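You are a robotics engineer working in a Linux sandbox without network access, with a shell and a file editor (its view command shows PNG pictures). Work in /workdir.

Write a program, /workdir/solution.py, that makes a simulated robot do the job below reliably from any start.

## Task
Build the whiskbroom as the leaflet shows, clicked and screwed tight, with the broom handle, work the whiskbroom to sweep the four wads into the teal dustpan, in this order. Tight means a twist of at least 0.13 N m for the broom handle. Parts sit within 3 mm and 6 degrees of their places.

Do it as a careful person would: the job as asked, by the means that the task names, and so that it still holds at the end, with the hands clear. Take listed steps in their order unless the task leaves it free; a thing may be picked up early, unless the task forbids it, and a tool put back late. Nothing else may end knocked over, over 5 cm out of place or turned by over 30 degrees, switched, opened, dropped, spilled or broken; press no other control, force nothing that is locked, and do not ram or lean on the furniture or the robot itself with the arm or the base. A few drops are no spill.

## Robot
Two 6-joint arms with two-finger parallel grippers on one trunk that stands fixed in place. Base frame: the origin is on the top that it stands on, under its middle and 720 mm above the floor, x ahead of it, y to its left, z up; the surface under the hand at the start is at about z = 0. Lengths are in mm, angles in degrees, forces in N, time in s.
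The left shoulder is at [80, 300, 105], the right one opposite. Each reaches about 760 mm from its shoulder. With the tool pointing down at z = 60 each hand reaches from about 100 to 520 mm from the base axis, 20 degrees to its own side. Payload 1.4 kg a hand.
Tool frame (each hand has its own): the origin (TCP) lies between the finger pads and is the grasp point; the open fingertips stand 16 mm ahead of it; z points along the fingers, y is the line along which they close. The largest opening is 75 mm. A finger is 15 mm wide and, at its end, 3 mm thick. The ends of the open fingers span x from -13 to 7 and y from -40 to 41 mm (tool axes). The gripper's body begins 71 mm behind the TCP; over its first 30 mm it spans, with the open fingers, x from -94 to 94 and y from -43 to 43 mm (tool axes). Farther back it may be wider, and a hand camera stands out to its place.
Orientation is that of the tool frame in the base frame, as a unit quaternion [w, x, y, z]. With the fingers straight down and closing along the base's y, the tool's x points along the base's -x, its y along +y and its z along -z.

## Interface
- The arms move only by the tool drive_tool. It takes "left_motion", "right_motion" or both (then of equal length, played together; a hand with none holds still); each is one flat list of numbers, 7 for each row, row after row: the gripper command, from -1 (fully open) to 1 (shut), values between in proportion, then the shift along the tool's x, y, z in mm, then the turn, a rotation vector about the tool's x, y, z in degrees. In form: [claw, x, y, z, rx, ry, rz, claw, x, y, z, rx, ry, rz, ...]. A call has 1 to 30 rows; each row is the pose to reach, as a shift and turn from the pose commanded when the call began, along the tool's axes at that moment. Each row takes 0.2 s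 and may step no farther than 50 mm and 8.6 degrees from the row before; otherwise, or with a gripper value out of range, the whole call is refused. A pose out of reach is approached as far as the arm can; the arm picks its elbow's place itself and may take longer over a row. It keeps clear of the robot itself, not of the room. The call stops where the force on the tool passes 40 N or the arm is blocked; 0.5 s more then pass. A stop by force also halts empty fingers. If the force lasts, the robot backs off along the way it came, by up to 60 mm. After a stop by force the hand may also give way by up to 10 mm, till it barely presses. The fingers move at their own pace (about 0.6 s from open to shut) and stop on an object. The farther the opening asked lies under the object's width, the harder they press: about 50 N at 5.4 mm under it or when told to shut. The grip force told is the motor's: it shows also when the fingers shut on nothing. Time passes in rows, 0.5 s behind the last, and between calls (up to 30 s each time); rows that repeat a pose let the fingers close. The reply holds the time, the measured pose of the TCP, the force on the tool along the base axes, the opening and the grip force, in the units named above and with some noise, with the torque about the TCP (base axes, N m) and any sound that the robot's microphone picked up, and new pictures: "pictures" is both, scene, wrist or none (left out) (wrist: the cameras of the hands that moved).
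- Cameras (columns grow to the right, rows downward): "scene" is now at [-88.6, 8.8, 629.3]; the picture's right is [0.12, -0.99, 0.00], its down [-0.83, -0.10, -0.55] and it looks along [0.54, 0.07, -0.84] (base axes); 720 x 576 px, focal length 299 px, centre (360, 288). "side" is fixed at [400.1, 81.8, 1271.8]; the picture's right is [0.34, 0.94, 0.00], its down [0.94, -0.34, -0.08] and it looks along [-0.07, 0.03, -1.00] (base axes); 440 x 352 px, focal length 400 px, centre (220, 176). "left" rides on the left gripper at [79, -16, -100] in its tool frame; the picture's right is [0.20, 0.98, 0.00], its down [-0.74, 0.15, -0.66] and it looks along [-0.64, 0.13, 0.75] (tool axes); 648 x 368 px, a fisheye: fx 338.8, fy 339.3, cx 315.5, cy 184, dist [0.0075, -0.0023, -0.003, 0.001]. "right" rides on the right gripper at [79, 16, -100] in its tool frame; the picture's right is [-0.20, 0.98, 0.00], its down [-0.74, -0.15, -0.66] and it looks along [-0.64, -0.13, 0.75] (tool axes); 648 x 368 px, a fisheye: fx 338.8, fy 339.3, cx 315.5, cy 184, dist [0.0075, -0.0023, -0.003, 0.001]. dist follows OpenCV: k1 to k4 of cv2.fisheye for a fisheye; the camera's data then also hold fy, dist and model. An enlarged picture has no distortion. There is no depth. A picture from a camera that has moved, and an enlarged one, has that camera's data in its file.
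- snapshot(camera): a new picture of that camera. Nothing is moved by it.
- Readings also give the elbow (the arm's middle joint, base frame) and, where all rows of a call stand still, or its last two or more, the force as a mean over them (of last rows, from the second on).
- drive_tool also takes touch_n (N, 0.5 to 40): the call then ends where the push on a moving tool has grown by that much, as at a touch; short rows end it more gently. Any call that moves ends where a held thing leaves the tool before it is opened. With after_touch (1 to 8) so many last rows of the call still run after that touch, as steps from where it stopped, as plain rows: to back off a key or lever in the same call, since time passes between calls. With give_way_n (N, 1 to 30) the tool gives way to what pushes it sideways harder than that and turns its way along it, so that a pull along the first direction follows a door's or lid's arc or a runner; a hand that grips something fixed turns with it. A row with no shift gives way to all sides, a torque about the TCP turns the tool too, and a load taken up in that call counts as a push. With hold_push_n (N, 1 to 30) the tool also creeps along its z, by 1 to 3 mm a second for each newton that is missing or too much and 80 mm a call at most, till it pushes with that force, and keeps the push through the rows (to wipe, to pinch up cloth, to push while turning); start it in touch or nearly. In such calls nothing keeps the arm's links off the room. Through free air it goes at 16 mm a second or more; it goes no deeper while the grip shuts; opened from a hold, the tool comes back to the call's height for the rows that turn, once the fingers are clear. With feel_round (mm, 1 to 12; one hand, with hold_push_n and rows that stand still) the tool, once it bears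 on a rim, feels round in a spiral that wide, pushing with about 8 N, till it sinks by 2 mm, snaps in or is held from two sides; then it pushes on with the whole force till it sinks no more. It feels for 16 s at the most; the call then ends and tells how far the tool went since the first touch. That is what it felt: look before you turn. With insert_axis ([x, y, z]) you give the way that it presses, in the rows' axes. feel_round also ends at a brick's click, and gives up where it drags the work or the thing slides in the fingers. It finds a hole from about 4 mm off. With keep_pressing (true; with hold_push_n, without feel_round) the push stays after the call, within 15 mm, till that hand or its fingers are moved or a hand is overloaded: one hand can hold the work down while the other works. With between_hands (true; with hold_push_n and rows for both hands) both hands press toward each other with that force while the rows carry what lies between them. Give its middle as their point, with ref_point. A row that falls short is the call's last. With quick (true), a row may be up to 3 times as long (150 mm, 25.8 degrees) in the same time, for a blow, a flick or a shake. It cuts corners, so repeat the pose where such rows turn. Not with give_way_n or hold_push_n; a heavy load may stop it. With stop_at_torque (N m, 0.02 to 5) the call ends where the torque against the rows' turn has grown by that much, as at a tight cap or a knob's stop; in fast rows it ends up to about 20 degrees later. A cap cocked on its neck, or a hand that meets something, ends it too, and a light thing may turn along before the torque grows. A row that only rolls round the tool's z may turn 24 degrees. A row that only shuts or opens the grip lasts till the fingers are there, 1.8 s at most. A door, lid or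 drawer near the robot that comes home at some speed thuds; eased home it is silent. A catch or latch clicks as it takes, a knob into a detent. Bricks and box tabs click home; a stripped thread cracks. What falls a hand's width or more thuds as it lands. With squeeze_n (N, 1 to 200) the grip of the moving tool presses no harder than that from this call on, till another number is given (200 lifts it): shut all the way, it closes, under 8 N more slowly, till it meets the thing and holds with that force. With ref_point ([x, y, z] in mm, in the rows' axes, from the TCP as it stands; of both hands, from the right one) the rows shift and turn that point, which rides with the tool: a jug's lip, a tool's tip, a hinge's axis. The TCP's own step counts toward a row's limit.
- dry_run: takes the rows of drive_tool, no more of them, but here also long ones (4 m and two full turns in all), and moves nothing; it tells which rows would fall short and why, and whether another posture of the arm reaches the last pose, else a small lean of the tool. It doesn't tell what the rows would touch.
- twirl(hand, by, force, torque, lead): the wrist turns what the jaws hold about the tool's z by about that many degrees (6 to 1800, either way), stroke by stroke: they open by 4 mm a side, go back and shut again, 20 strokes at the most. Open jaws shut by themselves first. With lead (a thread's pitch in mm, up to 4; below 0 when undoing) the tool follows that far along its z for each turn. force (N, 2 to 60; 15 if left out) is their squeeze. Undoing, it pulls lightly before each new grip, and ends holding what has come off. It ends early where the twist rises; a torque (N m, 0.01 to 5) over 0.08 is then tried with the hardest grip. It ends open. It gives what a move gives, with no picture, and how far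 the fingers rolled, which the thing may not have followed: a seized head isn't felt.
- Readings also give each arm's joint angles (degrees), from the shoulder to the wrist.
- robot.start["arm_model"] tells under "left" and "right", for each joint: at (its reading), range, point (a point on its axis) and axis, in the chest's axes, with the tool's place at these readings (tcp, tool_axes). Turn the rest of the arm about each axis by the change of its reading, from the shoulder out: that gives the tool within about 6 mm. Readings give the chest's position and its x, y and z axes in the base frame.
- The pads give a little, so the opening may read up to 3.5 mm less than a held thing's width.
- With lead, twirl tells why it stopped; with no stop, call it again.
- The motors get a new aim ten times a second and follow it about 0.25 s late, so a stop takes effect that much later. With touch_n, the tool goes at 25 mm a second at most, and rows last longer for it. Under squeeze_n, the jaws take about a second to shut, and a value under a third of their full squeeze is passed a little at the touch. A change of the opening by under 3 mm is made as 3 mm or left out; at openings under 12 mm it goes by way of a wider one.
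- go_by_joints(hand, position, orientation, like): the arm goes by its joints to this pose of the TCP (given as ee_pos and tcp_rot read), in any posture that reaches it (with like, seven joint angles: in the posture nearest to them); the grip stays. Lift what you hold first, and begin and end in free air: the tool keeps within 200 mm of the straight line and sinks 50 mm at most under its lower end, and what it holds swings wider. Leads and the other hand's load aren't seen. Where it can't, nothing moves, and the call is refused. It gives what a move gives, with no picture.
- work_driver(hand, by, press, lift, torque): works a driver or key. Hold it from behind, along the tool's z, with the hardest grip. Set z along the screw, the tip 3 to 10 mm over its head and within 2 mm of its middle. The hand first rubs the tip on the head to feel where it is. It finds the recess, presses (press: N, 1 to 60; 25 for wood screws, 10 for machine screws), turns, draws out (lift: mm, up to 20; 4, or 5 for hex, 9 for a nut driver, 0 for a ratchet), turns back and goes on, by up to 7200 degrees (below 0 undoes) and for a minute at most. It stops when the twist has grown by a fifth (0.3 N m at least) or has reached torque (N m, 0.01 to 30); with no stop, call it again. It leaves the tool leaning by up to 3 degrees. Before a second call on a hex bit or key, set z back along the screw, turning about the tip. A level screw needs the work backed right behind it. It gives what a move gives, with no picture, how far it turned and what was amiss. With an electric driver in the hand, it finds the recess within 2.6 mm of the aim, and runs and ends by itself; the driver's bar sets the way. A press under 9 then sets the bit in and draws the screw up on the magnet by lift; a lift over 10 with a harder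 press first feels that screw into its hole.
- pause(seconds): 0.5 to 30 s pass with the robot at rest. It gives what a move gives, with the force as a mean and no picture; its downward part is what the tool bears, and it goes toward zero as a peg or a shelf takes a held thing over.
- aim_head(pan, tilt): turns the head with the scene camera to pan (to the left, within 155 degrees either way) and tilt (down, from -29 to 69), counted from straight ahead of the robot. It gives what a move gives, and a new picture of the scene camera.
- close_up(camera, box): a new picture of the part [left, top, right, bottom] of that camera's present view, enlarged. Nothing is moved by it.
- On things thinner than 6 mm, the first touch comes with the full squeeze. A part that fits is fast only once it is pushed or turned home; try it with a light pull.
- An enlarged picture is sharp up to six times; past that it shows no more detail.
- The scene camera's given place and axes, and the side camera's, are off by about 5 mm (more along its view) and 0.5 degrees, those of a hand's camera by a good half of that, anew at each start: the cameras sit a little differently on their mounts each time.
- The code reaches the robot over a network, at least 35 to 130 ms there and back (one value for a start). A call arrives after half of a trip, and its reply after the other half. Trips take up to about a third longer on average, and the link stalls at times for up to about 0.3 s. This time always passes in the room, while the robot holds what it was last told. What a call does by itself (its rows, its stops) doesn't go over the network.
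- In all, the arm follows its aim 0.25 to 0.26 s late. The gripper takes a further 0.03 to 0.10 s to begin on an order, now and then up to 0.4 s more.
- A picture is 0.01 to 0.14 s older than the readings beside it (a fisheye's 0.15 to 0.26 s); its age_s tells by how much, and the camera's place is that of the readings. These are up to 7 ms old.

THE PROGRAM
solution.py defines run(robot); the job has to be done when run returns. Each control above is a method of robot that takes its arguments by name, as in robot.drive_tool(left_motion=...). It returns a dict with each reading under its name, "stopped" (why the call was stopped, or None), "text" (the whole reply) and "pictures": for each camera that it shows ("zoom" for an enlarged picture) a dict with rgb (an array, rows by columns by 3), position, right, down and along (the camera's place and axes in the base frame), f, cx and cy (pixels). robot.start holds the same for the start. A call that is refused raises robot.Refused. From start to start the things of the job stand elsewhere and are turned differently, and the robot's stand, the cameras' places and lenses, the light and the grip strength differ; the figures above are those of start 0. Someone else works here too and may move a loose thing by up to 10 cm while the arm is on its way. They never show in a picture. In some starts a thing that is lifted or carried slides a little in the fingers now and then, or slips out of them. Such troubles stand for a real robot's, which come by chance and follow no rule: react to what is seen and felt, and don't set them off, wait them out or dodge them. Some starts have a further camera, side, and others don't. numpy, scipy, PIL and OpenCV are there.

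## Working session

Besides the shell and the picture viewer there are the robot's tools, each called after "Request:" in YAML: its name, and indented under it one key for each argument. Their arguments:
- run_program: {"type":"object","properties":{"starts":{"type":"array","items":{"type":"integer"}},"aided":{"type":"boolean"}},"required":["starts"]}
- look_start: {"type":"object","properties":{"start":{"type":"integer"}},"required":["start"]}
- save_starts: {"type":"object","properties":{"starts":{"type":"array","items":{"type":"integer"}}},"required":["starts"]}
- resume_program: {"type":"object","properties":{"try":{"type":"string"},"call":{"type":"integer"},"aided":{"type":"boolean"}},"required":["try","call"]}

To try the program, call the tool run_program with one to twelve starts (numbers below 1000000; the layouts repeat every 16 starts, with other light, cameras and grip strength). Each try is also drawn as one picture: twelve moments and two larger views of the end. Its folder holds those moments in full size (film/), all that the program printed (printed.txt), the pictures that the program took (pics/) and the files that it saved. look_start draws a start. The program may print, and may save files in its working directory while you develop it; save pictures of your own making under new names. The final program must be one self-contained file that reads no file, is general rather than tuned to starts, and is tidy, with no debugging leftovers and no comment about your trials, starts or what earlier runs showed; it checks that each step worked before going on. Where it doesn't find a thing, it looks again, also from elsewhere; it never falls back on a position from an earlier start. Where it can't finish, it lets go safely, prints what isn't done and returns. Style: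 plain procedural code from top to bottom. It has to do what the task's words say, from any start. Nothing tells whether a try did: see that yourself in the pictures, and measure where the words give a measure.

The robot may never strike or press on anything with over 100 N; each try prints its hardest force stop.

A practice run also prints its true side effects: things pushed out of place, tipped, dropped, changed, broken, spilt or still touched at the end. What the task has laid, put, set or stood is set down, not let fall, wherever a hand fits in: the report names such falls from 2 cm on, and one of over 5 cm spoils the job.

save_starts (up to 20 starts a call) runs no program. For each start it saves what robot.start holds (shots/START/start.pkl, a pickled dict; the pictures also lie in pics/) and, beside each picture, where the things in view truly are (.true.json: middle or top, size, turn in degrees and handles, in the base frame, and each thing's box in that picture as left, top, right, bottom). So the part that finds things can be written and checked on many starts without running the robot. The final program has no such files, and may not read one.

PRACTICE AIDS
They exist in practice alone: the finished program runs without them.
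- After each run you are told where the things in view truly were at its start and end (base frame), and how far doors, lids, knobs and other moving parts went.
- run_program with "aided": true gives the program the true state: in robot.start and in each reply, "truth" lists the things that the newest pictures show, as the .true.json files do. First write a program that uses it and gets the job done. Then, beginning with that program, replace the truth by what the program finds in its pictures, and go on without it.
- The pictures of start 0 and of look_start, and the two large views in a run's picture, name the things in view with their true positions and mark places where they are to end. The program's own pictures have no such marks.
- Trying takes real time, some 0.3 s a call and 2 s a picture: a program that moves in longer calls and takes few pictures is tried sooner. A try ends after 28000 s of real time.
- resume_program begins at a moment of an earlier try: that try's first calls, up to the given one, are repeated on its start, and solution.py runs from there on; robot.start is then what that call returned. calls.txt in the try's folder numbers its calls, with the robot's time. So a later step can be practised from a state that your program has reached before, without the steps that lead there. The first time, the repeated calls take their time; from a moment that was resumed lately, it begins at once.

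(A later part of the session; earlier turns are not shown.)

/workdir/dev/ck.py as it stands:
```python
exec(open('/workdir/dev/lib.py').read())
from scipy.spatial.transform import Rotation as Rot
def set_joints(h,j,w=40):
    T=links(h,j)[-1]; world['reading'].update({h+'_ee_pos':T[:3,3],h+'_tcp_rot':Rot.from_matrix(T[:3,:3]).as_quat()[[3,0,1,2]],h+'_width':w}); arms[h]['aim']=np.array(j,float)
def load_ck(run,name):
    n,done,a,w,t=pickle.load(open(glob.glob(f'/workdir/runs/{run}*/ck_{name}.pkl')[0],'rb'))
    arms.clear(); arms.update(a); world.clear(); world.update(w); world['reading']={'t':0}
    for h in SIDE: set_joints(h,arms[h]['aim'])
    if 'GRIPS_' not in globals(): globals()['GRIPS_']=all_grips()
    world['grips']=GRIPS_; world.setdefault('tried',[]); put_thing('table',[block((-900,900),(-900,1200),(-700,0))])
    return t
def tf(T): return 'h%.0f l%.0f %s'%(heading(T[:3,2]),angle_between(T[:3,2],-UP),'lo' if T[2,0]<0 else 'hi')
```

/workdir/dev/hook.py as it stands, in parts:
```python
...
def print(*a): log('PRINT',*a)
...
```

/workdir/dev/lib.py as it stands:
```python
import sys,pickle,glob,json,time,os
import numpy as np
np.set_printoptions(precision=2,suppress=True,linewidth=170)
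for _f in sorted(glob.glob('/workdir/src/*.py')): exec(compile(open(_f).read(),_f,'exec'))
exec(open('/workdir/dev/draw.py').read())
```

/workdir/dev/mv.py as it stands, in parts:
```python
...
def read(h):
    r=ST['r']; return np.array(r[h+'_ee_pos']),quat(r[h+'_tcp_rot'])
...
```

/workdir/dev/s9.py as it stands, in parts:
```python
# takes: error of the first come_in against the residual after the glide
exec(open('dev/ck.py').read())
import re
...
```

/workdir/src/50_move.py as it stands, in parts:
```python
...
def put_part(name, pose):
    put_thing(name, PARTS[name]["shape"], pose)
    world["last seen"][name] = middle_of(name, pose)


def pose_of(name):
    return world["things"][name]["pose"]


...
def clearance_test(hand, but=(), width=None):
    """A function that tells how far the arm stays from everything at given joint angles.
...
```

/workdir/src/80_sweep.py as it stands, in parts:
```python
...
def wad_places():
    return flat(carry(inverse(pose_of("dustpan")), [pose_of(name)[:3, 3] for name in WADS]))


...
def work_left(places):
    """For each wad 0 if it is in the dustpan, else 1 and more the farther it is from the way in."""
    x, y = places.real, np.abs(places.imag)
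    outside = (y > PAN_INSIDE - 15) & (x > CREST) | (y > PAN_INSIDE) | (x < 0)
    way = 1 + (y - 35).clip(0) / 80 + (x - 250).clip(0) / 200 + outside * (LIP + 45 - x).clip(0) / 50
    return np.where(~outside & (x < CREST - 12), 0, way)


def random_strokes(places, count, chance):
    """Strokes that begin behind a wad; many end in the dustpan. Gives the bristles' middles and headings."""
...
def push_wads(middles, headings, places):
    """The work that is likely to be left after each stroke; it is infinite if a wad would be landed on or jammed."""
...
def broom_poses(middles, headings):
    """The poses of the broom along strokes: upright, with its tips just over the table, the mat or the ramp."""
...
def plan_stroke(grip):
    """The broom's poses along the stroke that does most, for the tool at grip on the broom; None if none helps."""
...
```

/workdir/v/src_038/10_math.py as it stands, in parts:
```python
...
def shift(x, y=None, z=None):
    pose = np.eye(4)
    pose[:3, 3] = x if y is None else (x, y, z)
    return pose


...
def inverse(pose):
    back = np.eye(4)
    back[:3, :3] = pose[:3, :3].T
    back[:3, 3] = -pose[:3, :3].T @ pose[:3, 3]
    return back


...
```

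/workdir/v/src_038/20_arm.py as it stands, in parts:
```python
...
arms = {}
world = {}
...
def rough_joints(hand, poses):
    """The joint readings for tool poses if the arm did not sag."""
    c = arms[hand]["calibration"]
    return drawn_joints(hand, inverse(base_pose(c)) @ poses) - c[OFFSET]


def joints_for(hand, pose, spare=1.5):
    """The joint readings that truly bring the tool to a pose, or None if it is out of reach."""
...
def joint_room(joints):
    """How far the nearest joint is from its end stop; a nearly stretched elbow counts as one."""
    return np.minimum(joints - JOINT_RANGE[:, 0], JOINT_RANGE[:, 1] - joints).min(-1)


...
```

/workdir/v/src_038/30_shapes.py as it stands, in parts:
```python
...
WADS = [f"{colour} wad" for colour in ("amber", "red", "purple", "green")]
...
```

View /workdir/runs/039_start178/film.png

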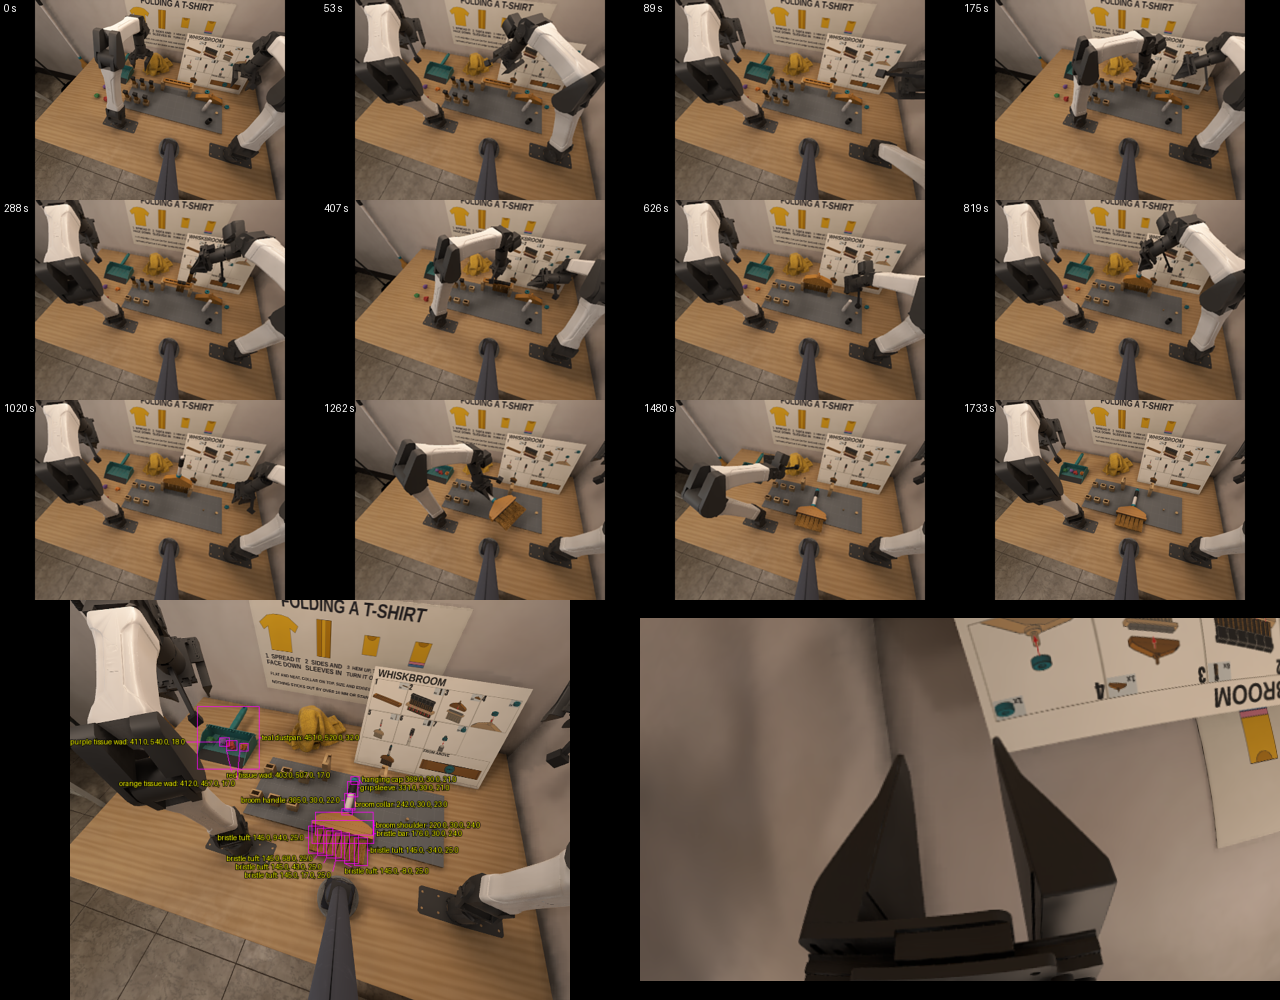

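```bash
cd /workdir && cat > dev/o5.py <<'E'
exec(open('dev/ck.py').read())
load_ck('039_start178','broom'); G=inverse(arms['left']['held'][1]); print(tf(G))
for w in eval(sys.argv[1]):
  put_part('green wad',pose_of('dustpan')@shift(*w,0)); o=''
  for seed in range(6):
    places=wad_places(); chance=np.random.default_rng(seed)
    m,h=random_strokes(places,12000,chance); left,ends=push_wads(m,h,places); hope=np.flatnonzero(left<work_left(places).sum())
    world['tried']=[0]*seed; S=plan_stroke(G); o+=' %d/%d/%s'%(np.isfinite(left).sum(),len(hope),'-' if S is None else 'ok')
    if seed==0 and 'v' in sys.argv:
        P=broom_poses(m[hope],h[hope]); cl=clearance_test("left", WADS + ["table", "mat"])
        for i,p in list(zip(hope,P))[:25]:
            tw=max(world['grips']['broom']['twins'],key=lambda t:joint_room(rough_joints('left',p@t@G)).min()); J=[joints_for('left',q@tw@G) for q in p[::2]]
            print(m[i,[0,-1]].round(),np.degrees(h[i,[0,-1]]).round(),left[i].round(2),'z',p[:,2,3].max().round(),'reach',joint_room(rough_joints('left',p@tw@G)).min().round(),'clear',min([cl(j) for j in J if j is not None],default=np.nan).__round__(1))
  print(w,o)
E
python dev/o5.py "[(124,-86)]" v
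```

```text
h-5 l78 lo
[158.-138.j  62.  +5.j] [142. 180.] 1.75 z 14.0 reach -71.0 clear 5.7
[129.-145.j  62.  -5.j] [127. 180.] 0.21 z 14.0 reach -73.0 clear 5.2
[162.-128.j  62.  -5.j] [150. 180.] 1.83 z 14.0 reach -68.0 clear 5.6
[170.-124.j  62.  -5.j] [129. 180.] 1.74 z 14.0 reach -75.0 clear 5.6
[148.-137.j  62.  -3.j] [145. 180.] 1.69 z 14.0 reach -69.0 clear 5.7
[174.-115.j  62.  -3.j] [147. 180.] 1.78 z 14.0 reach -71.0 clear 5.6
[182.-98.j 157.-49.j] [135. 140.] 1.52 z 8.0 reach -40.0 clear nan
[142.-148.j  62.  -5.j] [158. 180.] 1.71 z 14.0 reach -57.0 clear 5.7
[166.-100.j  62.  +5.j] [165. 180.] 1.94 z 14.0 reach -24.0 clear 3.8
[130.-142.j  62.  +4.j] [139. 180.] 1.53 z 14.0 reach -70.0 clear 4.5
[161.-116.j  62.  +3.j] [168. 180.] 1.86 z 14.0 reach -17.0 clear 5.6
[178.-114.j  62.  -2.j] [112. 180.] 1.74 z 14.0 reach -77.0 clear 5.6
[191.-90.j  62. +3.j] [137. 180.] 1.93 z 14.0 reach -75.0 clear 5.6
[108.-140.j  73. -67.j] [106.  81.] 1.32 z 14.0 reach 25.0 clear -1.1
[168.-105.j  62.  -4.j] [154. 180.] 1.89 z 14.0 reach -50.0 clear 5.7
[190.-136.j 187. -75.j] [90. 83.] 1.21 z 11.0 reach 30.0 clear 2.6
[179.-105.j  62.  -5.j] [117. 180.] 0.16 z 14.0 reach -77.0 clear 5.4
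[164.-152.j  62.  -5.j] [166. 180.] 1.88 z 14.0 reach -37.0 clear 5.7
[187.-123.j  62.  -1.j] [112. 180.] 1.78 z 14.0 reach -77.0 clear 5.7
[140.-140.j  62.  -5.j] [156. 180.] 0.25 z 14.0 reach -59.0 clear 5.0
[147.-125.j  62.  +3.j] [117. 180.] 1.64 z 14.0 reach -76.0 clear 5.7
[153.-112.j  62.  +4.j] [120. 180.] 1.66 z 14.0 reach -76.0 clear 5.7
[168.-126.j  62.  +5.j] [117. 180.] 1.73 z 14.0 reach -76.0 clear 5.6
[115.-158.j  62.  -5.j] [139. 180.] 0.27 z 14.0 reach -69.0 clear 3.9
[171.-89.j  62. +5.j] [158. 180.] 1.92 z 14.0 reach -39.0 clear 5.7
(124, -86)  2788/1599/ok 2767/1602/ok 2895/1715/ok 2840/1546/ok 2835/1629/ok 2868/1686/ok
```

```bash
cd /workdir && wc -l src/*.py && cat mk && ls runs | tail -12
```

```text
   126 src/10_math.py
   207 src/20_arm.py
   175 src/30_shapes.py
   267 src/40_see.py
   298 src/45_parts.py
   353 src/50_move.py
   178 src/55_grip.py
   103 src/60_start.py
   496 src/70_fetch.py
   264 src/80_sweep.py
   101 src/90_run.py
  2568 total
#!/usr/bin/env python3
import sys,glob,base64,zlib,pickle
src=''.join(open(f).read() for f in sorted(glob.glob('/workdir/src/*.py')))
res=''
if len(sys.argv)>2:
    raw=open(glob.glob(f'/workdir/runs/{sys.argv[2]}*/ck_{sys.argv[3]}.pkl')[0],'rb').read(); res=base64.b64encode(zlib.compress(raw)).decode(); print('resume at call',pickle.loads(raw)[0])
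src+=open('/workdir/dev/hook.py').read()+open(f'/workdir/dev/{sys.argv[1]}.py').read()+f'\nRESUME={res!r}\n'
open('/workdir/solution.py','w').write(src)
exec(src.replace("open('log.txt','w',buffering=1)",'None'))
037_start167
037_start169
037_start173
038_start178
038_start180
038_start182
038_start184
038_start186
038_start188
038_start190
038_start191
039_start178
```

```bash
cd /workdir && cat src/80_sweep.py
```

```text
# ---------------------------------------------------------------- sweeping
# Strokes are planned from above in the dustpan's frame, with places as complex numbers.

SWEEPING_PLACE = np.array([10, 480, 12.0])
SWEEPING_SIGHTS = {"left": ((0.35, 0, -1), (0.7, -0.5, -1), (0.5, 0.6, -1), (0.1, -0.3, -1), (0, 0.4, -1), (0.9, 0, -1)),
                   "right": ((0.2, 0.8, -1), (0.7, 0.9, -1), (-0.2, 0.8, -1), (0.3, 0.5, -1))}
WAD_RADIUS = 16
TOUCHING = 6 + WAD_RADIUS
DEEPEST = 56
TIP_HEIGHT = 4


def find_wad(name, views):
    """Note where the pictures show a wad; tells whether they do."""
    colour = PARTS[name]["colours"][0]
    world["things"].pop(name, None)
    grid = np.moveaxis(np.mgrid[-340:340:4, -260:320:4], 0, -1) + SWEEPING_PLACE[:2]
    points = np.c_[grid.reshape(-1, 2), ground_level(grid).ravel() + 15]
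    some = np.flatnonzero(sum(likeness(view, colour, points) > 0 for view in views))
    votes = np.zeros(len(points))
    votes[some] = sum(evidence(view, name, colour, points[some]) for view in views) if len(some) else 0
    votes = cv2.GaussianBlur(votes.clip(0).reshape(grid.shape[:2]), (0, 0), 2).ravel()
    if votes.max() < 0.4:
        return False
    near = (np.linalg.norm(points - points[votes.argmax()], axis=1) < 20) & (votes > 0.7 * votes.max())
    put_part(name, shift(np.average(points[near], axis=0, weights=votes[near]) - (0, 0, 15)))
    return True


def find_dustpan(views):
    if "dustpan" in world["things"]:
        pose = world["things"].pop("dustpan")["pose"]
        pose, share = refit("dustpan", views, pose)
        if share > 0.3 and colour_match("dustpan", views, pose) > 0.7:
            put_part("dustpan", pose)
            return True
    find_parts(["dustpan"], views, SWEEPING_PLACE + (60, 0, 0), 280)
    return "dustpan" in world["things"]


def survey_wads(hand):
    """Look at the sweeping place from one side after another; tells whether the dustpan and all wads were found."""
    sights = [pose_of(name)[:3, 3] + 15 * UP for name in WADS if name in world["things"]]
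    if "dustpan" in world["things"]:
        sights += list(carry(pose_of("dustpan"), [(x, y, 15) for x in (20, 70, LIP) for y in (-70, 0, 70)]))
    middle = np.mean(sights + [SWEEPING_PLACE] * 5, 0)
    put_thing("dustpan's space", [block((-220, 330), (320, 720), (0, 80))])
    views, found = [], False
    for toward in SWEEPING_SIGHTS[hand]:
        try:
            if views or not arms[hand]["watching"]:
                go_to_look(hand, middle, 260, 350, toward, slack=15, but=["dustpan", *WADS], sights=sights)
        except NoView:
            continue
        views.append(study_from_here(hand, middle, 260))
        found = (hand == "right" or len(views) > 1) and all([find_dustpan(views)] + [find_wad(name, views) for name in WADS])
        if found:
            break
    del world["things"]["dustpan's space"]
    arms[hand]["watching"] = found and hand == "right"
    return found


def flat(points):
    return points[..., 0] + 1j * points[..., 1]


def wad_places():
    return flat(carry(inverse(pose_of("dustpan")), [pose_of(name)[:3, 3] for name in WADS]))


def on_dustpan(places):
    return (places.real > 0) & (places.real < LIP + 8) & (np.abs(places.imag) < PAN_INSIDE + 5)


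def work_left(places):
    """For each wad 0 if it is in the dustpan, else 1 and more the farther it is from the way in."""
    x, y = places.real, np.abs(places.imag)
    outside = (y > PAN_INSIDE - 15) & (x > CREST) | (y > PAN_INSIDE) | (x < 0)
    way = 1 + (y - 35).clip(0) / 80 + (x - 250).clip(0) / 200 + outside * (LIP + 45 - x).clip(0) / 50
    return np.where(~outside & (x < CREST - 12), 0, way)


def random_strokes(places, count, chance):
    """Strokes that begin behind a wad; many end in the dustpan. Gives the bristles' middles and headings."""
    wad = chance.choice(places[work_left(places) > 0], count)
    home = chance.random(count) < 0.5
    gate = np.minimum(wad.real + 20, LIP + chance.uniform(5, 90, count)) + 1j * chance.normal(0, 14, count)
    inward = np.angle(wad - gate + 40) * chance.uniform(0, 1.3, count).clip(0, 1) + np.pi + chance.normal(0, 0.3, count)
    first = np.where(home, inward, chance.uniform(0, 2 * np.pi, count))
    start = wad - np.exp(1j * first) * (chance.uniform(36, 60, count) + 1j * chance.uniform(-66, 66, count))
    way = np.exp(chance.uniform(3.8, 5.3, count) + 1j * (first + chance.normal(0, 0.25, count)))
    middle = np.where(home, gate, start + way / 2)
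    end = np.where(home, DEEPEST + 6 + 1j * gate.imag.clip(-5, 5), start + way)
    last = np.where(home, np.pi, first + chance.normal(0, 0.3, count))
    share = np.where(home, chance.uniform(0.5, 1, count), 0.5)
    spread = np.array([np.interp(np.linspace(0, 2, 33), (0, 1, 2), row) for row in np.eye(3)])
    return np.c_[start, middle, end] @ spread, np.c_[first, first + share * (last - first), last] @ spread


def hits_wall(middles, headings):
    """Which strokes take the bristles across a side wall of the dustpan anywhere but at its low end."""
    along = (np.array([-1, 1])[:, None, None] * (PAN_INSIDE + 1) - middles.imag) / (np.cos(headings) + 1e-9)
    x = middles.real - along * np.sin(headings)
    return ((np.abs(along) < BRISTLE_REACH + 5) & (x > -10) & (x < LIP - 12)).any((0, 2))


def push_wads(middles, headings, places):
    """The work that is likely to be left after each stroke; it is infinite if a wad would be landed on or jammed."""
    wads = np.tile(places, (len(middles), 1))
    doubt, lost = np.full(wads.shape, 5.0), np.zeros(wads.shape, bool)
    turns = np.exp(1j * headings)[..., None]
    was = (wads - middles[:, :1]) / turns[:, 0]
    bad = (np.abs(was.real) < TOUCHING + 10) & (np.abs(was.imag) < BRISTLE_REACH + WAD_RADIUS + 8)
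    for i in range(1, middles.shape[1]):
        now = (wads - middles[:, i, None]) / turns[:, i]
        touched = (now.real < TOUCHING) & (was.real > 0) & (np.abs(now.imag) < BRISTLE_REACH + WAD_RADIUS) & ~lost
        doubt += touched * (0.4 * np.abs(now.imag - was.imag) + 0.05 * (TOUCHING - now.real))
        lost |= touched & (np.abs(now.imag) + doubt > BRISTLE_REACH) & (work_left(wads) > 0)
        was = np.where(touched & ~lost, TOUCHING + 0.5j * (now.imag + was.imag), now)
        apart = was[..., None] - was[:, None]
        overlap = (2 * WAD_RADIUS - np.abs(apart)).clip(0) * (apart != 0) * (touched[..., None] | touched[:, None])
        shove = (overlap * apart / (np.abs(apart) + 1e-9)).sum(2) * (wads.real > CREST)
        was = was + shove.real.clip(0) + 0.5j * shove.imag
        doubt += 0.25 * np.abs(shove)
        wads = middles[:, i, None] + was * turns[:, i]
        x, y = wads.real, np.abs(wads.imag)
        past_tip = np.minimum(np.abs(places.imag) + 2, np.interp(x, (LIP - 22, LIP), (81, 96))) * on_dustpan(places)
        within = (x > 0) & (y < np.maximum(past_tip, PAN_INSIDE - (WAD_RADIUS + doubt / 2) * (x > CREST)))
        bad |= touched & ~within & (np.abs(x - LIP / 2 + 10) < LIP / 2 + 15) & (y < PAN_INSIDE + WAD_RADIUS + doubt / 2)
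    left = (work_left(wads) + 0.3 * lost + 0.004 * doubt).sum(1)
    return np.where(bad.any(1) | hits_wall(middles, headings), np.inf, left), wads


def broom_poses(middles, headings):
    """The poses of the broom along strokes: upright, with its tips just over the table, the mat or the ramp."""
    pan = pose_of("dustpan")
    places = middles[..., None] + np.exp(1j * headings)[..., None] * (8 + 1j * np.linspace(-1, 1, 5) * (BRISTLE_REACH + 6))
    ramp = np.interp(places.real, (CREST, LIP, LIP + 25), (9.6, 2.5, 0)) * (np.abs(places.imag) < 100) * (places.real > 0)
    ground = ground_level(carry(pan, np.stack([places.real, places.imag, 0 * ramp], -1)))
    poses = np.tile(np.eye(4), middles.shape + (1, 1))
    poses[..., :3, 3] = np.stack([middles.real, middles.imag, np.maximum(ramp, ground).max(-1) + TIP_HEIGHT], -1)
    poses[..., :2, :2] = np.stack([np.stack([np.cos(headings), -np.sin(headings)], -1),
                                   np.stack([np.sin(headings), np.cos(headings)], -1)], -2)
    return pan @ poses


def plan_stroke(grip):
    """The broom's poses along the stroke that does most, for the tool at grip on the broom; None if none helps."""
    places = wad_places()
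    chance = np.random.default_rng(len(world["tried"]))
    middles, headings = random_strokes(places, 12000, chance)
    left, ends = push_wads(middles, headings, places)
    hopeful = np.flatnonzero(left < work_left(places).sum())
    poses = broom_poses(middles[hopeful], headings[hopeful])
    ends = carry(pose_of("dustpan"), np.stack([ends.real, ends.imag, 0 * ends.real + 6], -1))[hopeful]
    room = gaps(all_solids(WADS + ["table", "dustpan"]), ends.reshape(-1, 3)).reshape(-1, len(WADS))
    crowded = ((room < WAD_RADIUS + 5) & (np.abs(flat(ends) - flat(np.array([pose_of(name)[:3, 3] for name in WADS]))) > 1)).any(1)
    reach = np.array([joint_room(rough_joints("left", poses @ twin @ grip)).min(1) for twin in world["grips"]["broom"]["twins"]])
    costs = left[hopeful] + 0.4 / reach.max(0).clip(0.1, 15) + poses[..., 2, 3].mean(1) / 30
    costs[crowded | (reach.max(0) < 3) | (poses[..., 2, 3].max(1) > 15)] = np.inf
    clearance = clearance_test("left", WADS + ["table", "mat"])
    for i in np.argsort(costs)[:150]:
        stroke = poses[i] @ world["grips"]["broom"]["twins"][reach[:, i].argmax()]
        tried = [stroke[-1], *stroke[::2], shift(0, 0, 45) @ stroke[0], shift(0, 0, 45) @ stroke[-1]]
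        joints = (joints_for("left", pose @ grip) for pose in tried)
        if costs[i] < np.inf and all(step is not None and clearance(step) > 4.5 for step in joints):
            return stroke
    return None


def sweep_once(stroke):
    """Come down behind the wads, push them along a stroke and lift the broom off them."""
    travel("left", joints_along("left", [tool_for("left", shift(0, 0, 45) @ stroke[0])])[0])
    rest("left")
    check_hold("left", [take_picture("left", carry(held_pose("left"), (0, 0, 120)), 110)])
    glide("left", tool_for("left", stroke[0]), 7)
    tools = [tool_for("left", pose) for pose in stroke]
    follow("left", [pose for a, b in zip(tools, tools[1:]) for pose in poses_between(a, b, 9)] + tools[-1:] * 2)
    back = 8 * unit(stroke[-4][:3, 3] - stroke[-1][:3, 3]) * (1, 1, 0)
    follow("left", poses_between(tools[-1], shift(back + 8 * UP) @ tools[-1], 6)
           + poses_between(shift(back + 8 * UP) @ tools[-1], shift(0, 0, 45) @ tools[-1], 10))


def stand_back():
    """Hold the broom beside the sweeping place, out of the right camera's sight."""
    clearance = clearance_test("left")
    for x, y in ((-170, 590), (-120, 640), (-60, 660)):
        for yaw in (50, 230, 25, 205, 75, 255):
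            joints = joints_for("left", tool_for("left", shift(x, y, 70) @ turn_z(yaw)), 5)
            if joints is not None and clearance(joints) > world["margin"]:
                return travel("left", joints)
    raise Trouble("no place was found to hold the broom aside")


def move_dustpan():
    """Set the dustpan down beyond the wads that lie on the table, with its mouth toward them."""
    for name, riding in zip(WADS, on_dustpan(wad_places())):
        if riding:
            del world["things"][name]
    wads = np.array([pose_of(name)[:3, 3] for name in WADS if name in world["things"]] or [SWEEPING_PLACE - (110, 0, 0)])
    others = all_solids(["dustpan", "table"])
    points = skin(PAN, 15)
    for toward in (0, 15, -15, 30, -30, 45, 60):
        along = carry(turn_z(-toward), wads)
        for gap, aside in ((55, 0), (55, 30), (55, -30), (55, 60), (90, 0), (90, 50), (90, 100)):
            pose = turn_z(toward) @ shift(along[:, 0].max() + gap + LIP, along[:, 1].mean() + aside, 0) @ turn_z(180)
            if gaps(others, carry(pose, points)).min() > 10 and effort("left", "dustpan", station(pose)) < np.inf:
                fetch("left", "dustpan", station(pose))
                return set_down("left", pose)
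    raise Trouble("no place was found for the dustpan")


def take_broom():
    """Take the broom by its handle so that the hand can work it all over the sweeping place."""
    middle = shift(*SWEEPING_PLACE[:2], 70)
    ends = [middle @ shift(x, 0, 0) @ turn_z(yaw) @ inverse(middle) for x, yaw in ((-150, 15), (100, -15), (100, 40))]
    fetch("left", "broom", station(middle, *ends))


def faces_wads():
    """Whether the wads on the table lie before the dustpan's mouth."""
    places = wad_places()
    return abs(np.angle((places[~on_dustpan(places)] - CREST).sum(), deg=True)) < 55


def sweep_with_broom():
    """Sweep stroke by stroke while the right camera watches, until no stroke is left that would help."""
    for _ in range(10):
        stroke = plan_stroke(inverse(arms["left"]["held"][1]))
        if stroke is None:
            park("right")
            stroke = plan_stroke(inverse(arms["left"]["held"][1]))
        world["stuck"] = stroke is None
        if stroke is None:
            return
        sweep_once(stroke)
        stand_back()
        if not survey_wads("right") or not work_left(wad_places()).any():
            return


def sweep_wads():
    """Sweep until a look with the empty hand shows all wads in the dustpan."""
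    for _ in range(6):
        park("right")
        if "held" in arms["left"]:
            put_aside("left")
        if "broom" not in world["things"]:
            search("broom")
            park("right")
        set_jaws("left", 75)
        if not survey_wads("left"):
            raise Trouble("the dustpan and the four wads were not all found")
        if not work_left(wad_places()).any():
            return
        if world.pop("stuck", False) or not faces_wads():
            move_dustpan()
        else:
            take_broom()
            sweep_with_broom()
    raise Trouble("not all wads went into the dustpan")
```

```bash
cd /workdir && cat src/10_math.py src/20_arm.py src/90_run.py
```

```text
"""Build the whiskbroom in its jig and sweep the wads into the dustpan.

Lengths are in mm and angles in degrees. A pose is a 4 x 4 matrix. All places are
kept in the kit's frame: its origin is on the table under the middle of the jig,
x points away from the robot, y along the bristle bar to the left, and z up.
Each arm learns where it truly is in that frame from its own camera's pictures.
"""
import math

import cv2
import numpy as np
from scipy.ndimage import minimum_filter1d
from scipy.optimize import least_squares
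from scipy.spatial import ConvexHull
from scipy.spatial.distance import cdist


class Trouble(Exception):
    """A step could not be done; the message says which."""


class NoView(Trouble):
    """A camera could not be brought to where it sees a place."""


# ---------------------------------------------------------------- poses

UP = np.array([0.0, 0.0, 1.0])


def unit(v):
    v = np.asarray(v, float)
    return v / np.maximum(np.linalg.norm(v, axis=-1, keepdims=True), 1e-12)


def length(v):
    return float(np.linalg.norm(v))


def wrap(angle, period=360.0):
    return (angle + period / 2) % period - period / 2


def heading(v):
    return math.degrees(math.atan2(v[1], v[0]))


def angle_between(a, b):
    return math.degrees(math.acos(np.clip(unit(a) @ unit(b), -1, 1)))


def shift(x, y=None, z=None):
    pose = np.eye(4)
    pose[:3, 3] = x if y is None else (x, y, z)
    return pose


def turn(vector):
    pose = np.eye(4)
    pose[:3, :3] = cv2.Rodrigues(np.radians(np.asarray(vector, float)))[0]
    return pose


def turn_x(angle):
    return turn([angle, 0, 0])


def turn_y(angle):
    return turn([0, angle, 0])


def turn_z(angle):
    return turn([0, 0, angle])


def turn_vector(pose):
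    """The rotation vector of a pose."""
    r = pose[:3, :3]
    v = np.array([r[2, 1] - r[1, 2], r[0, 2] - r[2, 0], r[1, 0] - r[0, 1]]) / 2
    sine, cosine = length(v), (np.trace(r) - 1) / 2
    if cosine < -0.99:
        return np.degrees(cv2.Rodrigues(np.ascontiguousarray(r))[0].ravel())
    return unit(v) * math.degrees(math.atan2(sine, cosine))


def inverse(pose):
    back = np.eye(4)
    back[:3, :3] = pose[:3, :3].T
    back[:3, 3] = -pose[:3, :3].T @ pose[:3, 3]
    return back


def carry(pose, points):
    return np.asarray(points, float) @ pose[:3, :3].T + pose[:3, 3]


def nudged(pose, change):
    """The pose shifted and turned about its own origin, along the outer axes."""
    new = pose.copy()
    new[:3, :3] = turn(change[3:6])[:3, :3] @ pose[:3, :3]
    new[:3, 3] += change[:3]
    return new


def change_between(a, b):
    """The change that nudges pose a to pose b."""
    return np.r_[b[:3, 3] - a[:3, 3], turn_vector(b[:3, :3] @ a[:3, :3].T)]


def frame(origin, z, x):
    """The pose with this origin and z axis whose x axis is nearest to x."""
    pose = shift(origin)
    pose[:3, 2] = unit(z)
    pose[:3, 1] = unit(np.cross(z, x))
    pose[:3, 0] = np.cross(pose[:3, 1], pose[:3, 2])
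    return pose


def leaning(point, toward, lean):
    """A tool pose with level jaws that leans from straight down toward a heading.

    With a lean above zero the camera is on the lower side.
    """
    return shift(point) @ turn_z(toward) @ turn_y(180 - lean)


# ---------------------------------------------------------------- arm model

SIDE = {"left": 1, "right": -1}
OTHER = {"left": "right", "right": "left"}
JOINT_RANGE = np.array([[-148, 173], [-88, 118], [24, 175], [-88, 88], [2, 178], [-118, 118.0]])
WRIST_TO_TOOL = np.array([44, 0, 166.2])
LINK_MASS = (0, 1.47, 0.98, 0.47, 0.4, 0.7)
WEIGHTS = {"broom": (1.5, (0, 0, 115)), "dustpan": (1.0, (30, 0, 15))}
JOINT_LEVER = np.array([8, 8, 7, 5, 4, 2.5])
FRICTION_LAG = np.array([0.2, 0.3, 0.35, 0.55, 0.55, 0.65])
STIFFNESS = np.radians([360, 360, 360, 14.5, 11, 10])
PARKED = {"left": np.array([-35, -12, 87, 60, 90, 0.0]), "right": np.array([-10, 0, 75, 60, 90, 0.0])}

# An arm's calibration: base pose, joint offsets, camera mount, sag per N m, play.
BASE, OFFSET, MOUNT, SAG, PLAY = (slice(6 * i, 6 * i + 6) for i in range(5))
CALIBRATION_GUESS = np.r_[[0] * 18, 0, 0.04, 0.03, 0.27, 0.65, 0, -0.1, -0.05, -0.02, -0.03, -0.03, -0.1]
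CALIBRATION_DOUBT = np.r_[45, 40, 6, 0.7, 1, 5, 0.01, 0.7, 1, 4, 3, 4, 4, 2.5, 4, 0.25, 0.25, 0.25,
                          0.001, 0.02, 0.04, 0.1, 0.2, 0.001, [0.04] * 6]

arms = {}
world = {}


def links(hand, joints):
    """The poses of the six links and of the tool by the drawing, in the base frame."""
    s = SIDE[hand]
    steps = (shift(60, 300 * s, 104.9) @ turn_z(-s * joints[0]),
             shift(20, 0, 0) @ turn_y(joints[1]),
             shift(0, 0, 264) @ turn_y(joints[2]),
             shift(-60, 0, 245) @ turn_y(joints[3]),
             shift(0, 0, 74) @ turn_x(-s * (joints[4] - 90)),
             turn_z(-s * joints[5]),
             shift(WRIST_TO_TOOL))
    poses = [steps[0]]
    for step in steps[1:]:
        poses.append(poses[-1] @ step)
    return poses


def drawn_joints(hand, pose):
    """The joint angles for a tool pose, or an array of poses, in the base frame."""
    s = SIDE[hand]
    r = pose[..., :3, :3]
    x, y, z = np.moveaxis(pose[..., :3, 3] - r @ WRIST_TO_TOOL - (60, 300 * s, 104.9), -1, 0)
    swing = np.arctan2(y, x)
    aside = [np.cos(swing) * r[..., 1, i] - np.sin(swing) * r[..., 0, i] for i in range(3)]
    pitch = np.arctan2(np.cos(swing) * r[..., 0, 2] + np.sin(swing) * r[..., 1, 2], r[..., 2, 2]) % (2 * np.pi)
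    out, high = np.hypot(x, y) - 20 - 74 * np.sin(pitch), z - 74 * np.cos(pitch)
    forearm = math.hypot(60, 245)
    bend = np.arccos(np.clip((out ** 2 + high ** 2 - 264 ** 2 - forearm ** 2) / (2 * 264 * forearm), -1, 1))
    shoulder = np.arctan2(out, high) - np.arctan2(forearm * np.sin(bend), 264 + forearm * np.cos(bend))
    elbow = bend + math.atan2(60, 245)
    return np.degrees(np.stack([-s * swing, shoulder, elbow, pitch - shoulder - elbow,
                                np.pi / 2 + s * np.arcsin(np.clip(aside[2], -1, 1)),
                                -s * np.arctan2(aside[0], aside[1])], -1))


def joint_axes(hand, poses):
    s = SIDE[hand]
    return np.array([-s * poses[0][:3, 2], poses[1][:3, 1], poses[2][:3, 1], poses[3][:3, 1],
                     -s * poses[4][:3, 0], -s * poses[5][:3, 2]])


def load_torques(hand, poses):
    """The torque that the weight of the held thing puts on each joint, in N m."""
    name, in_tool = arms[hand].get("held", ("", None))
    if name not in WEIGHTS:
        return np.zeros(6)
    weight, centre = WEIGHTS[name]
    levers = carry(poses[6] @ in_tool, centre) - np.array([pose[:3, 3] for pose in poses[:6]])
    return (joint_axes(hand, poses) * np.cross(levers, -weight * UP)).sum(1) / 1000


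def weight_torques(hand, joints):
    """The torque of the weight of the arm and its load on each joint, in N m."""
    poses = links(hand, joints)
    at = np.array([pose[:3, 3] for pose in poses[:6]])
    centres = np.array([at[0], (at[1] + at[2]) / 2, (at[2] + at[3]) / 2, 0.3 * at[3] + 0.7 * at[4],
                        carry(poses[5], [0, 0, 10]), carry(poses[5], [5, 0, 90])])
    levers = np.array([LINK_MASS[i:] @ (centres[i:] - at[i]) for i in range(6)])
    return (joint_axes(hand, poses) * np.cross(levers, -9.81 * UP)).sum(1) / 1000 + load_torques(hand, poses)


def base_pose(calibration):
    return nudged(np.eye(4), calibration[BASE])


def true_links(hand, joints):
    """Where the links and the tool truly are when the joints read like this."""
    c = arms[hand]["calibration"]
    base = base_pose(c)
    return [base @ pose for pose in links(hand, joints + c[OFFSET] + c[SAG] * weight_torques(hand, joints))]


def lead_for(hand, joints, point, force, torque=(0, 0, 0)):
    """How far each joint's aim must lead for the tool to bear with a force at a point and with a torque."""
    poses = true_links(hand, joints)
    levers = (point - np.array([pose[:3, 3] for pose in poses[:6]])) / 1000
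    torques = (joint_axes(hand, poses) * (np.cross(levers, force) + torque)).sum(1)
    return torques * (1 / STIFFNESS + arms[hand]["calibration"][SAG])


def tool_at(hand, joints):
    return true_links(hand, joints)[-1]


def rough_joints(hand, poses):
    """The joint readings for tool poses if the arm did not sag."""
    c = arms[hand]["calibration"]
    return drawn_joints(hand, inverse(base_pose(c)) @ poses) - c[OFFSET]


def joints_for(hand, pose, spare=1.5):
    """The joint readings that truly bring the tool to a pose, or None if it is out of reach."""
    joints = rough_joints(hand, pose)
    if joint_room(joints) < spare - 1:
        return None
    joints = joints - arms[hand]["calibration"][SAG] * weight_torques(hand, joints)
    return joints if joint_room(joints) >= spare else None


def joint_room(joints):
    """How far the nearest joint is from its end stop; a nearly stretched elbow counts as one."""
    return np.minimum(joints - JOINT_RANGE[:, 0], JOINT_RANGE[:, 1] - joints).min(-1)


def ease(joints):
    """Like the joints' room, but the elbow counts by the reach that it has left."""
    left = 129 * (np.cos(np.radians(5.1)) - np.cos(np.radians(joints[..., 2] - 13.8) / 2))
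    return np.minimum(joint_room(joints), 2 * left)


def wrist_reach(joints):
    """How far the wrist is ahead of the first joint's axis; behind it, the robot would take another posture."""
    upper, fore, wrist = np.radians(np.cumsum(joints[1:4]))
    return 20 + 264 * math.sin(upper) + 245 * math.sin(fore) - 60 * math.cos(fore) + 74 * math.sin(wrist)


def read_pose(hand):
    """The tool's pose in the base frame as the motors tell it."""
    reading = world["reading"]
    w, *v = unit(reading[hand + "_tcp_rot"])
    return shift(reading[hand + "_ee_pos"]) @ turn(unit(v) * 2 * math.degrees(math.atan2(length(v), w)))


def read_joints(hand):
    return drawn_joints(hand, read_pose(hand))


def arm_state(hand):
    """The joint readings, the weight on each joint and the side from which each is pulled."""
    joints = read_joints(hand)
    return joints, weight_torques(hand, joints), arms[hand]["pull"]


def note_aim(hand, aim):
    """Keep track of how a new aim takes up first the friction and then the play of each joint."""
    arm = arms[hand]
    ahead = arm["lag"] + aim - arm["aim"]
    arm["aim"], arm["lag"] = aim, np.clip(ahead, -FRICTION_LAG, FRICTION_LAG)
    arm["pull"] = np.clip(arm["pull"] + (ahead - arm["lag"]) / 0.1, -1, 1)


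def tool_in_state(hand, state, c):
    joints, torques, pull = state
    return base_pose(c) @ links(hand, joints + c[OFFSET] + c[SAG] * torques + c[PLAY] * pull)[-1]


def camera_mount(hand, c):
    return nudged(arms[hand]["mount"], c[MOUNT])


def tool_now(hand):
    return tool_in_state(hand, arm_state(hand), arms[hand]["calibration"])


def opening(hand):
    return world["reading"][hand + "_width"]


def recalibrate(hand):
    """Fit the arm's calibration to all camera poses that were measured on the kit."""
    arm = arms[hand]

    def misfit(c):
        mount = camera_mount(hand, c)
        rows = [(c - CALIBRATION_GUESS) / CALIBRATION_DOUBT]
        for state, camera, weight in arm["fixes"]:
            row = weight @ change_between(camera, tool_in_state(hand, state, c) @ mount)
            rows.append(row / (1 + row @ row / 20) ** 0.25)
        if "mount seen" in arm:
            rows.append(arm["mount seen"][1] @ change_between(arm["mount seen"][0], mount))
        return np.concatenate(rows)

    fit = least_squares(misfit, arm["calibration"], x_scale=np.minimum(CALIBRATION_DOUBT, 3), max_nfev=8)
    arm["calibration"], arm["doubt"] = fit.x, np.linalg.inv(fit.jac.T @ fit.jac)


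def expected_camera(hand, state):
    """Where the calibration puts the hand's camera, and the covariance of that pose."""
    c = arms[hand]["calibration"]
    cameras = [tool_in_state(hand, state, c + d) @ camera_mount(hand, c + d)
               for d in np.vstack([np.zeros(len(c)), 0.001 * np.eye(len(c))])]
    slopes = np.array([change_between(cameras[0], camera) for camera in cameras[1:]]).T / 0.001
    return cameras[0], slopes @ arms[hand]["doubt"] @ slopes.T


# ---------------------------------------------------------------- the job


def get_clear(hand):
    """After a trouble, note what has slipped from the fingers and take the hand out of tight places."""
    arm = arms[hand]
    rest(hand)
    arm["watching"] = False
    if "held" in arm:
        name, pose = held(hand)
        if opening(hand) < arm["gripped"] - 4:
            note_release(hand, pose)
            del world["things"][name]
            world["put on"] = None
        elif name == world["put on"]:
            release(hand, pose)
        elif length(pose[:2, 3]) < 90:
            clear = sum(JOINTS[name][:2]) + 24 if name in JOINTS else 115
            glide(hand, shift(0, 0, max(0, clear - pose[2, 3])) @ tool_now(hand), 4)
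    elif arm["claw"] > 0.9 and opening(hand) > 3:
        set_jaws(hand, opening(hand) + 20)
        glide(hand, tool_now(hand) @ shift(0, 0, -35), 6)
    if clearance_test(hand)(read_joints(hand)) < 3 and "held" not in arm:
        glide(hand, backed(tool_now(hand)), 6)


def recover():
    """Park the empty hands; a part that gives trouble twice in one grip is put down to be taken anew."""
    for hand in SIDE:
        get_clear(hand)
    for hand in sorted(SIDE, key=lambda hand: "held" in arms[hand]):
        if "held" in arms[hand]:
            arms[hand]["troubles"] += 1
            if arms[hand]["troubles"] % 2 == 0:
                put_aside(hand)
        if "held" not in arms[hand]:
            park(hand)


def persist(step, *arguments):
    """Try a step again after troubles."""
    for attempt in range(10):
        try:
            if attempt:
                recover()
            return step(*arguments)
        except Trouble as trouble:
            print(trouble)
    raise Trouble("giving up after ten attempts")


def withdraw():
    """Put down whatever is still held and park both arms."""
    for hand in SIDE:
        for _ in range(2):
            try:
                get_clear(hand)
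                if "held" in arms[hand]:
                    put_aside(hand)
                park(hand)
                break
            except Trouble as trouble:
                print(trouble)


def finish_broom():
    """From here on the built parts count as one thing that stands in the jig."""
    for name in world["built"]:
        del world["things"][name]
    put_part("broom", BROOM_IN_JIG)
    world["in holder"].add("broom")
    world["built"], world["put on"] = [], None


def get_ready():
    """Calibrate both arms on the kit and find the loose parts."""
    rise()
    persist(find_kit, "left")
    persist(park, "left")
    persist(find_kit, "right")
    persist(find_loose_parts)
    for name in LOOSE:
        if name not in world["things"]:
            persist(search, name)


def run(robot):
    begin(robot)
    undone = ["fitting the " + name for name in ORDER] + ["sweeping"]
    try:
        get_ready()
        for name in ORDER:
            persist(add_part, name)
            undone.pop(0)
        finish_broom()
        persist(sweep_wads)
        undone.pop(0)
    except Trouble as trouble:
        print(trouble)
    withdraw()
    print("Not done: " + ", ".join(undone) if undone else "The broom is built and all four wads are in the dustpan.")
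```

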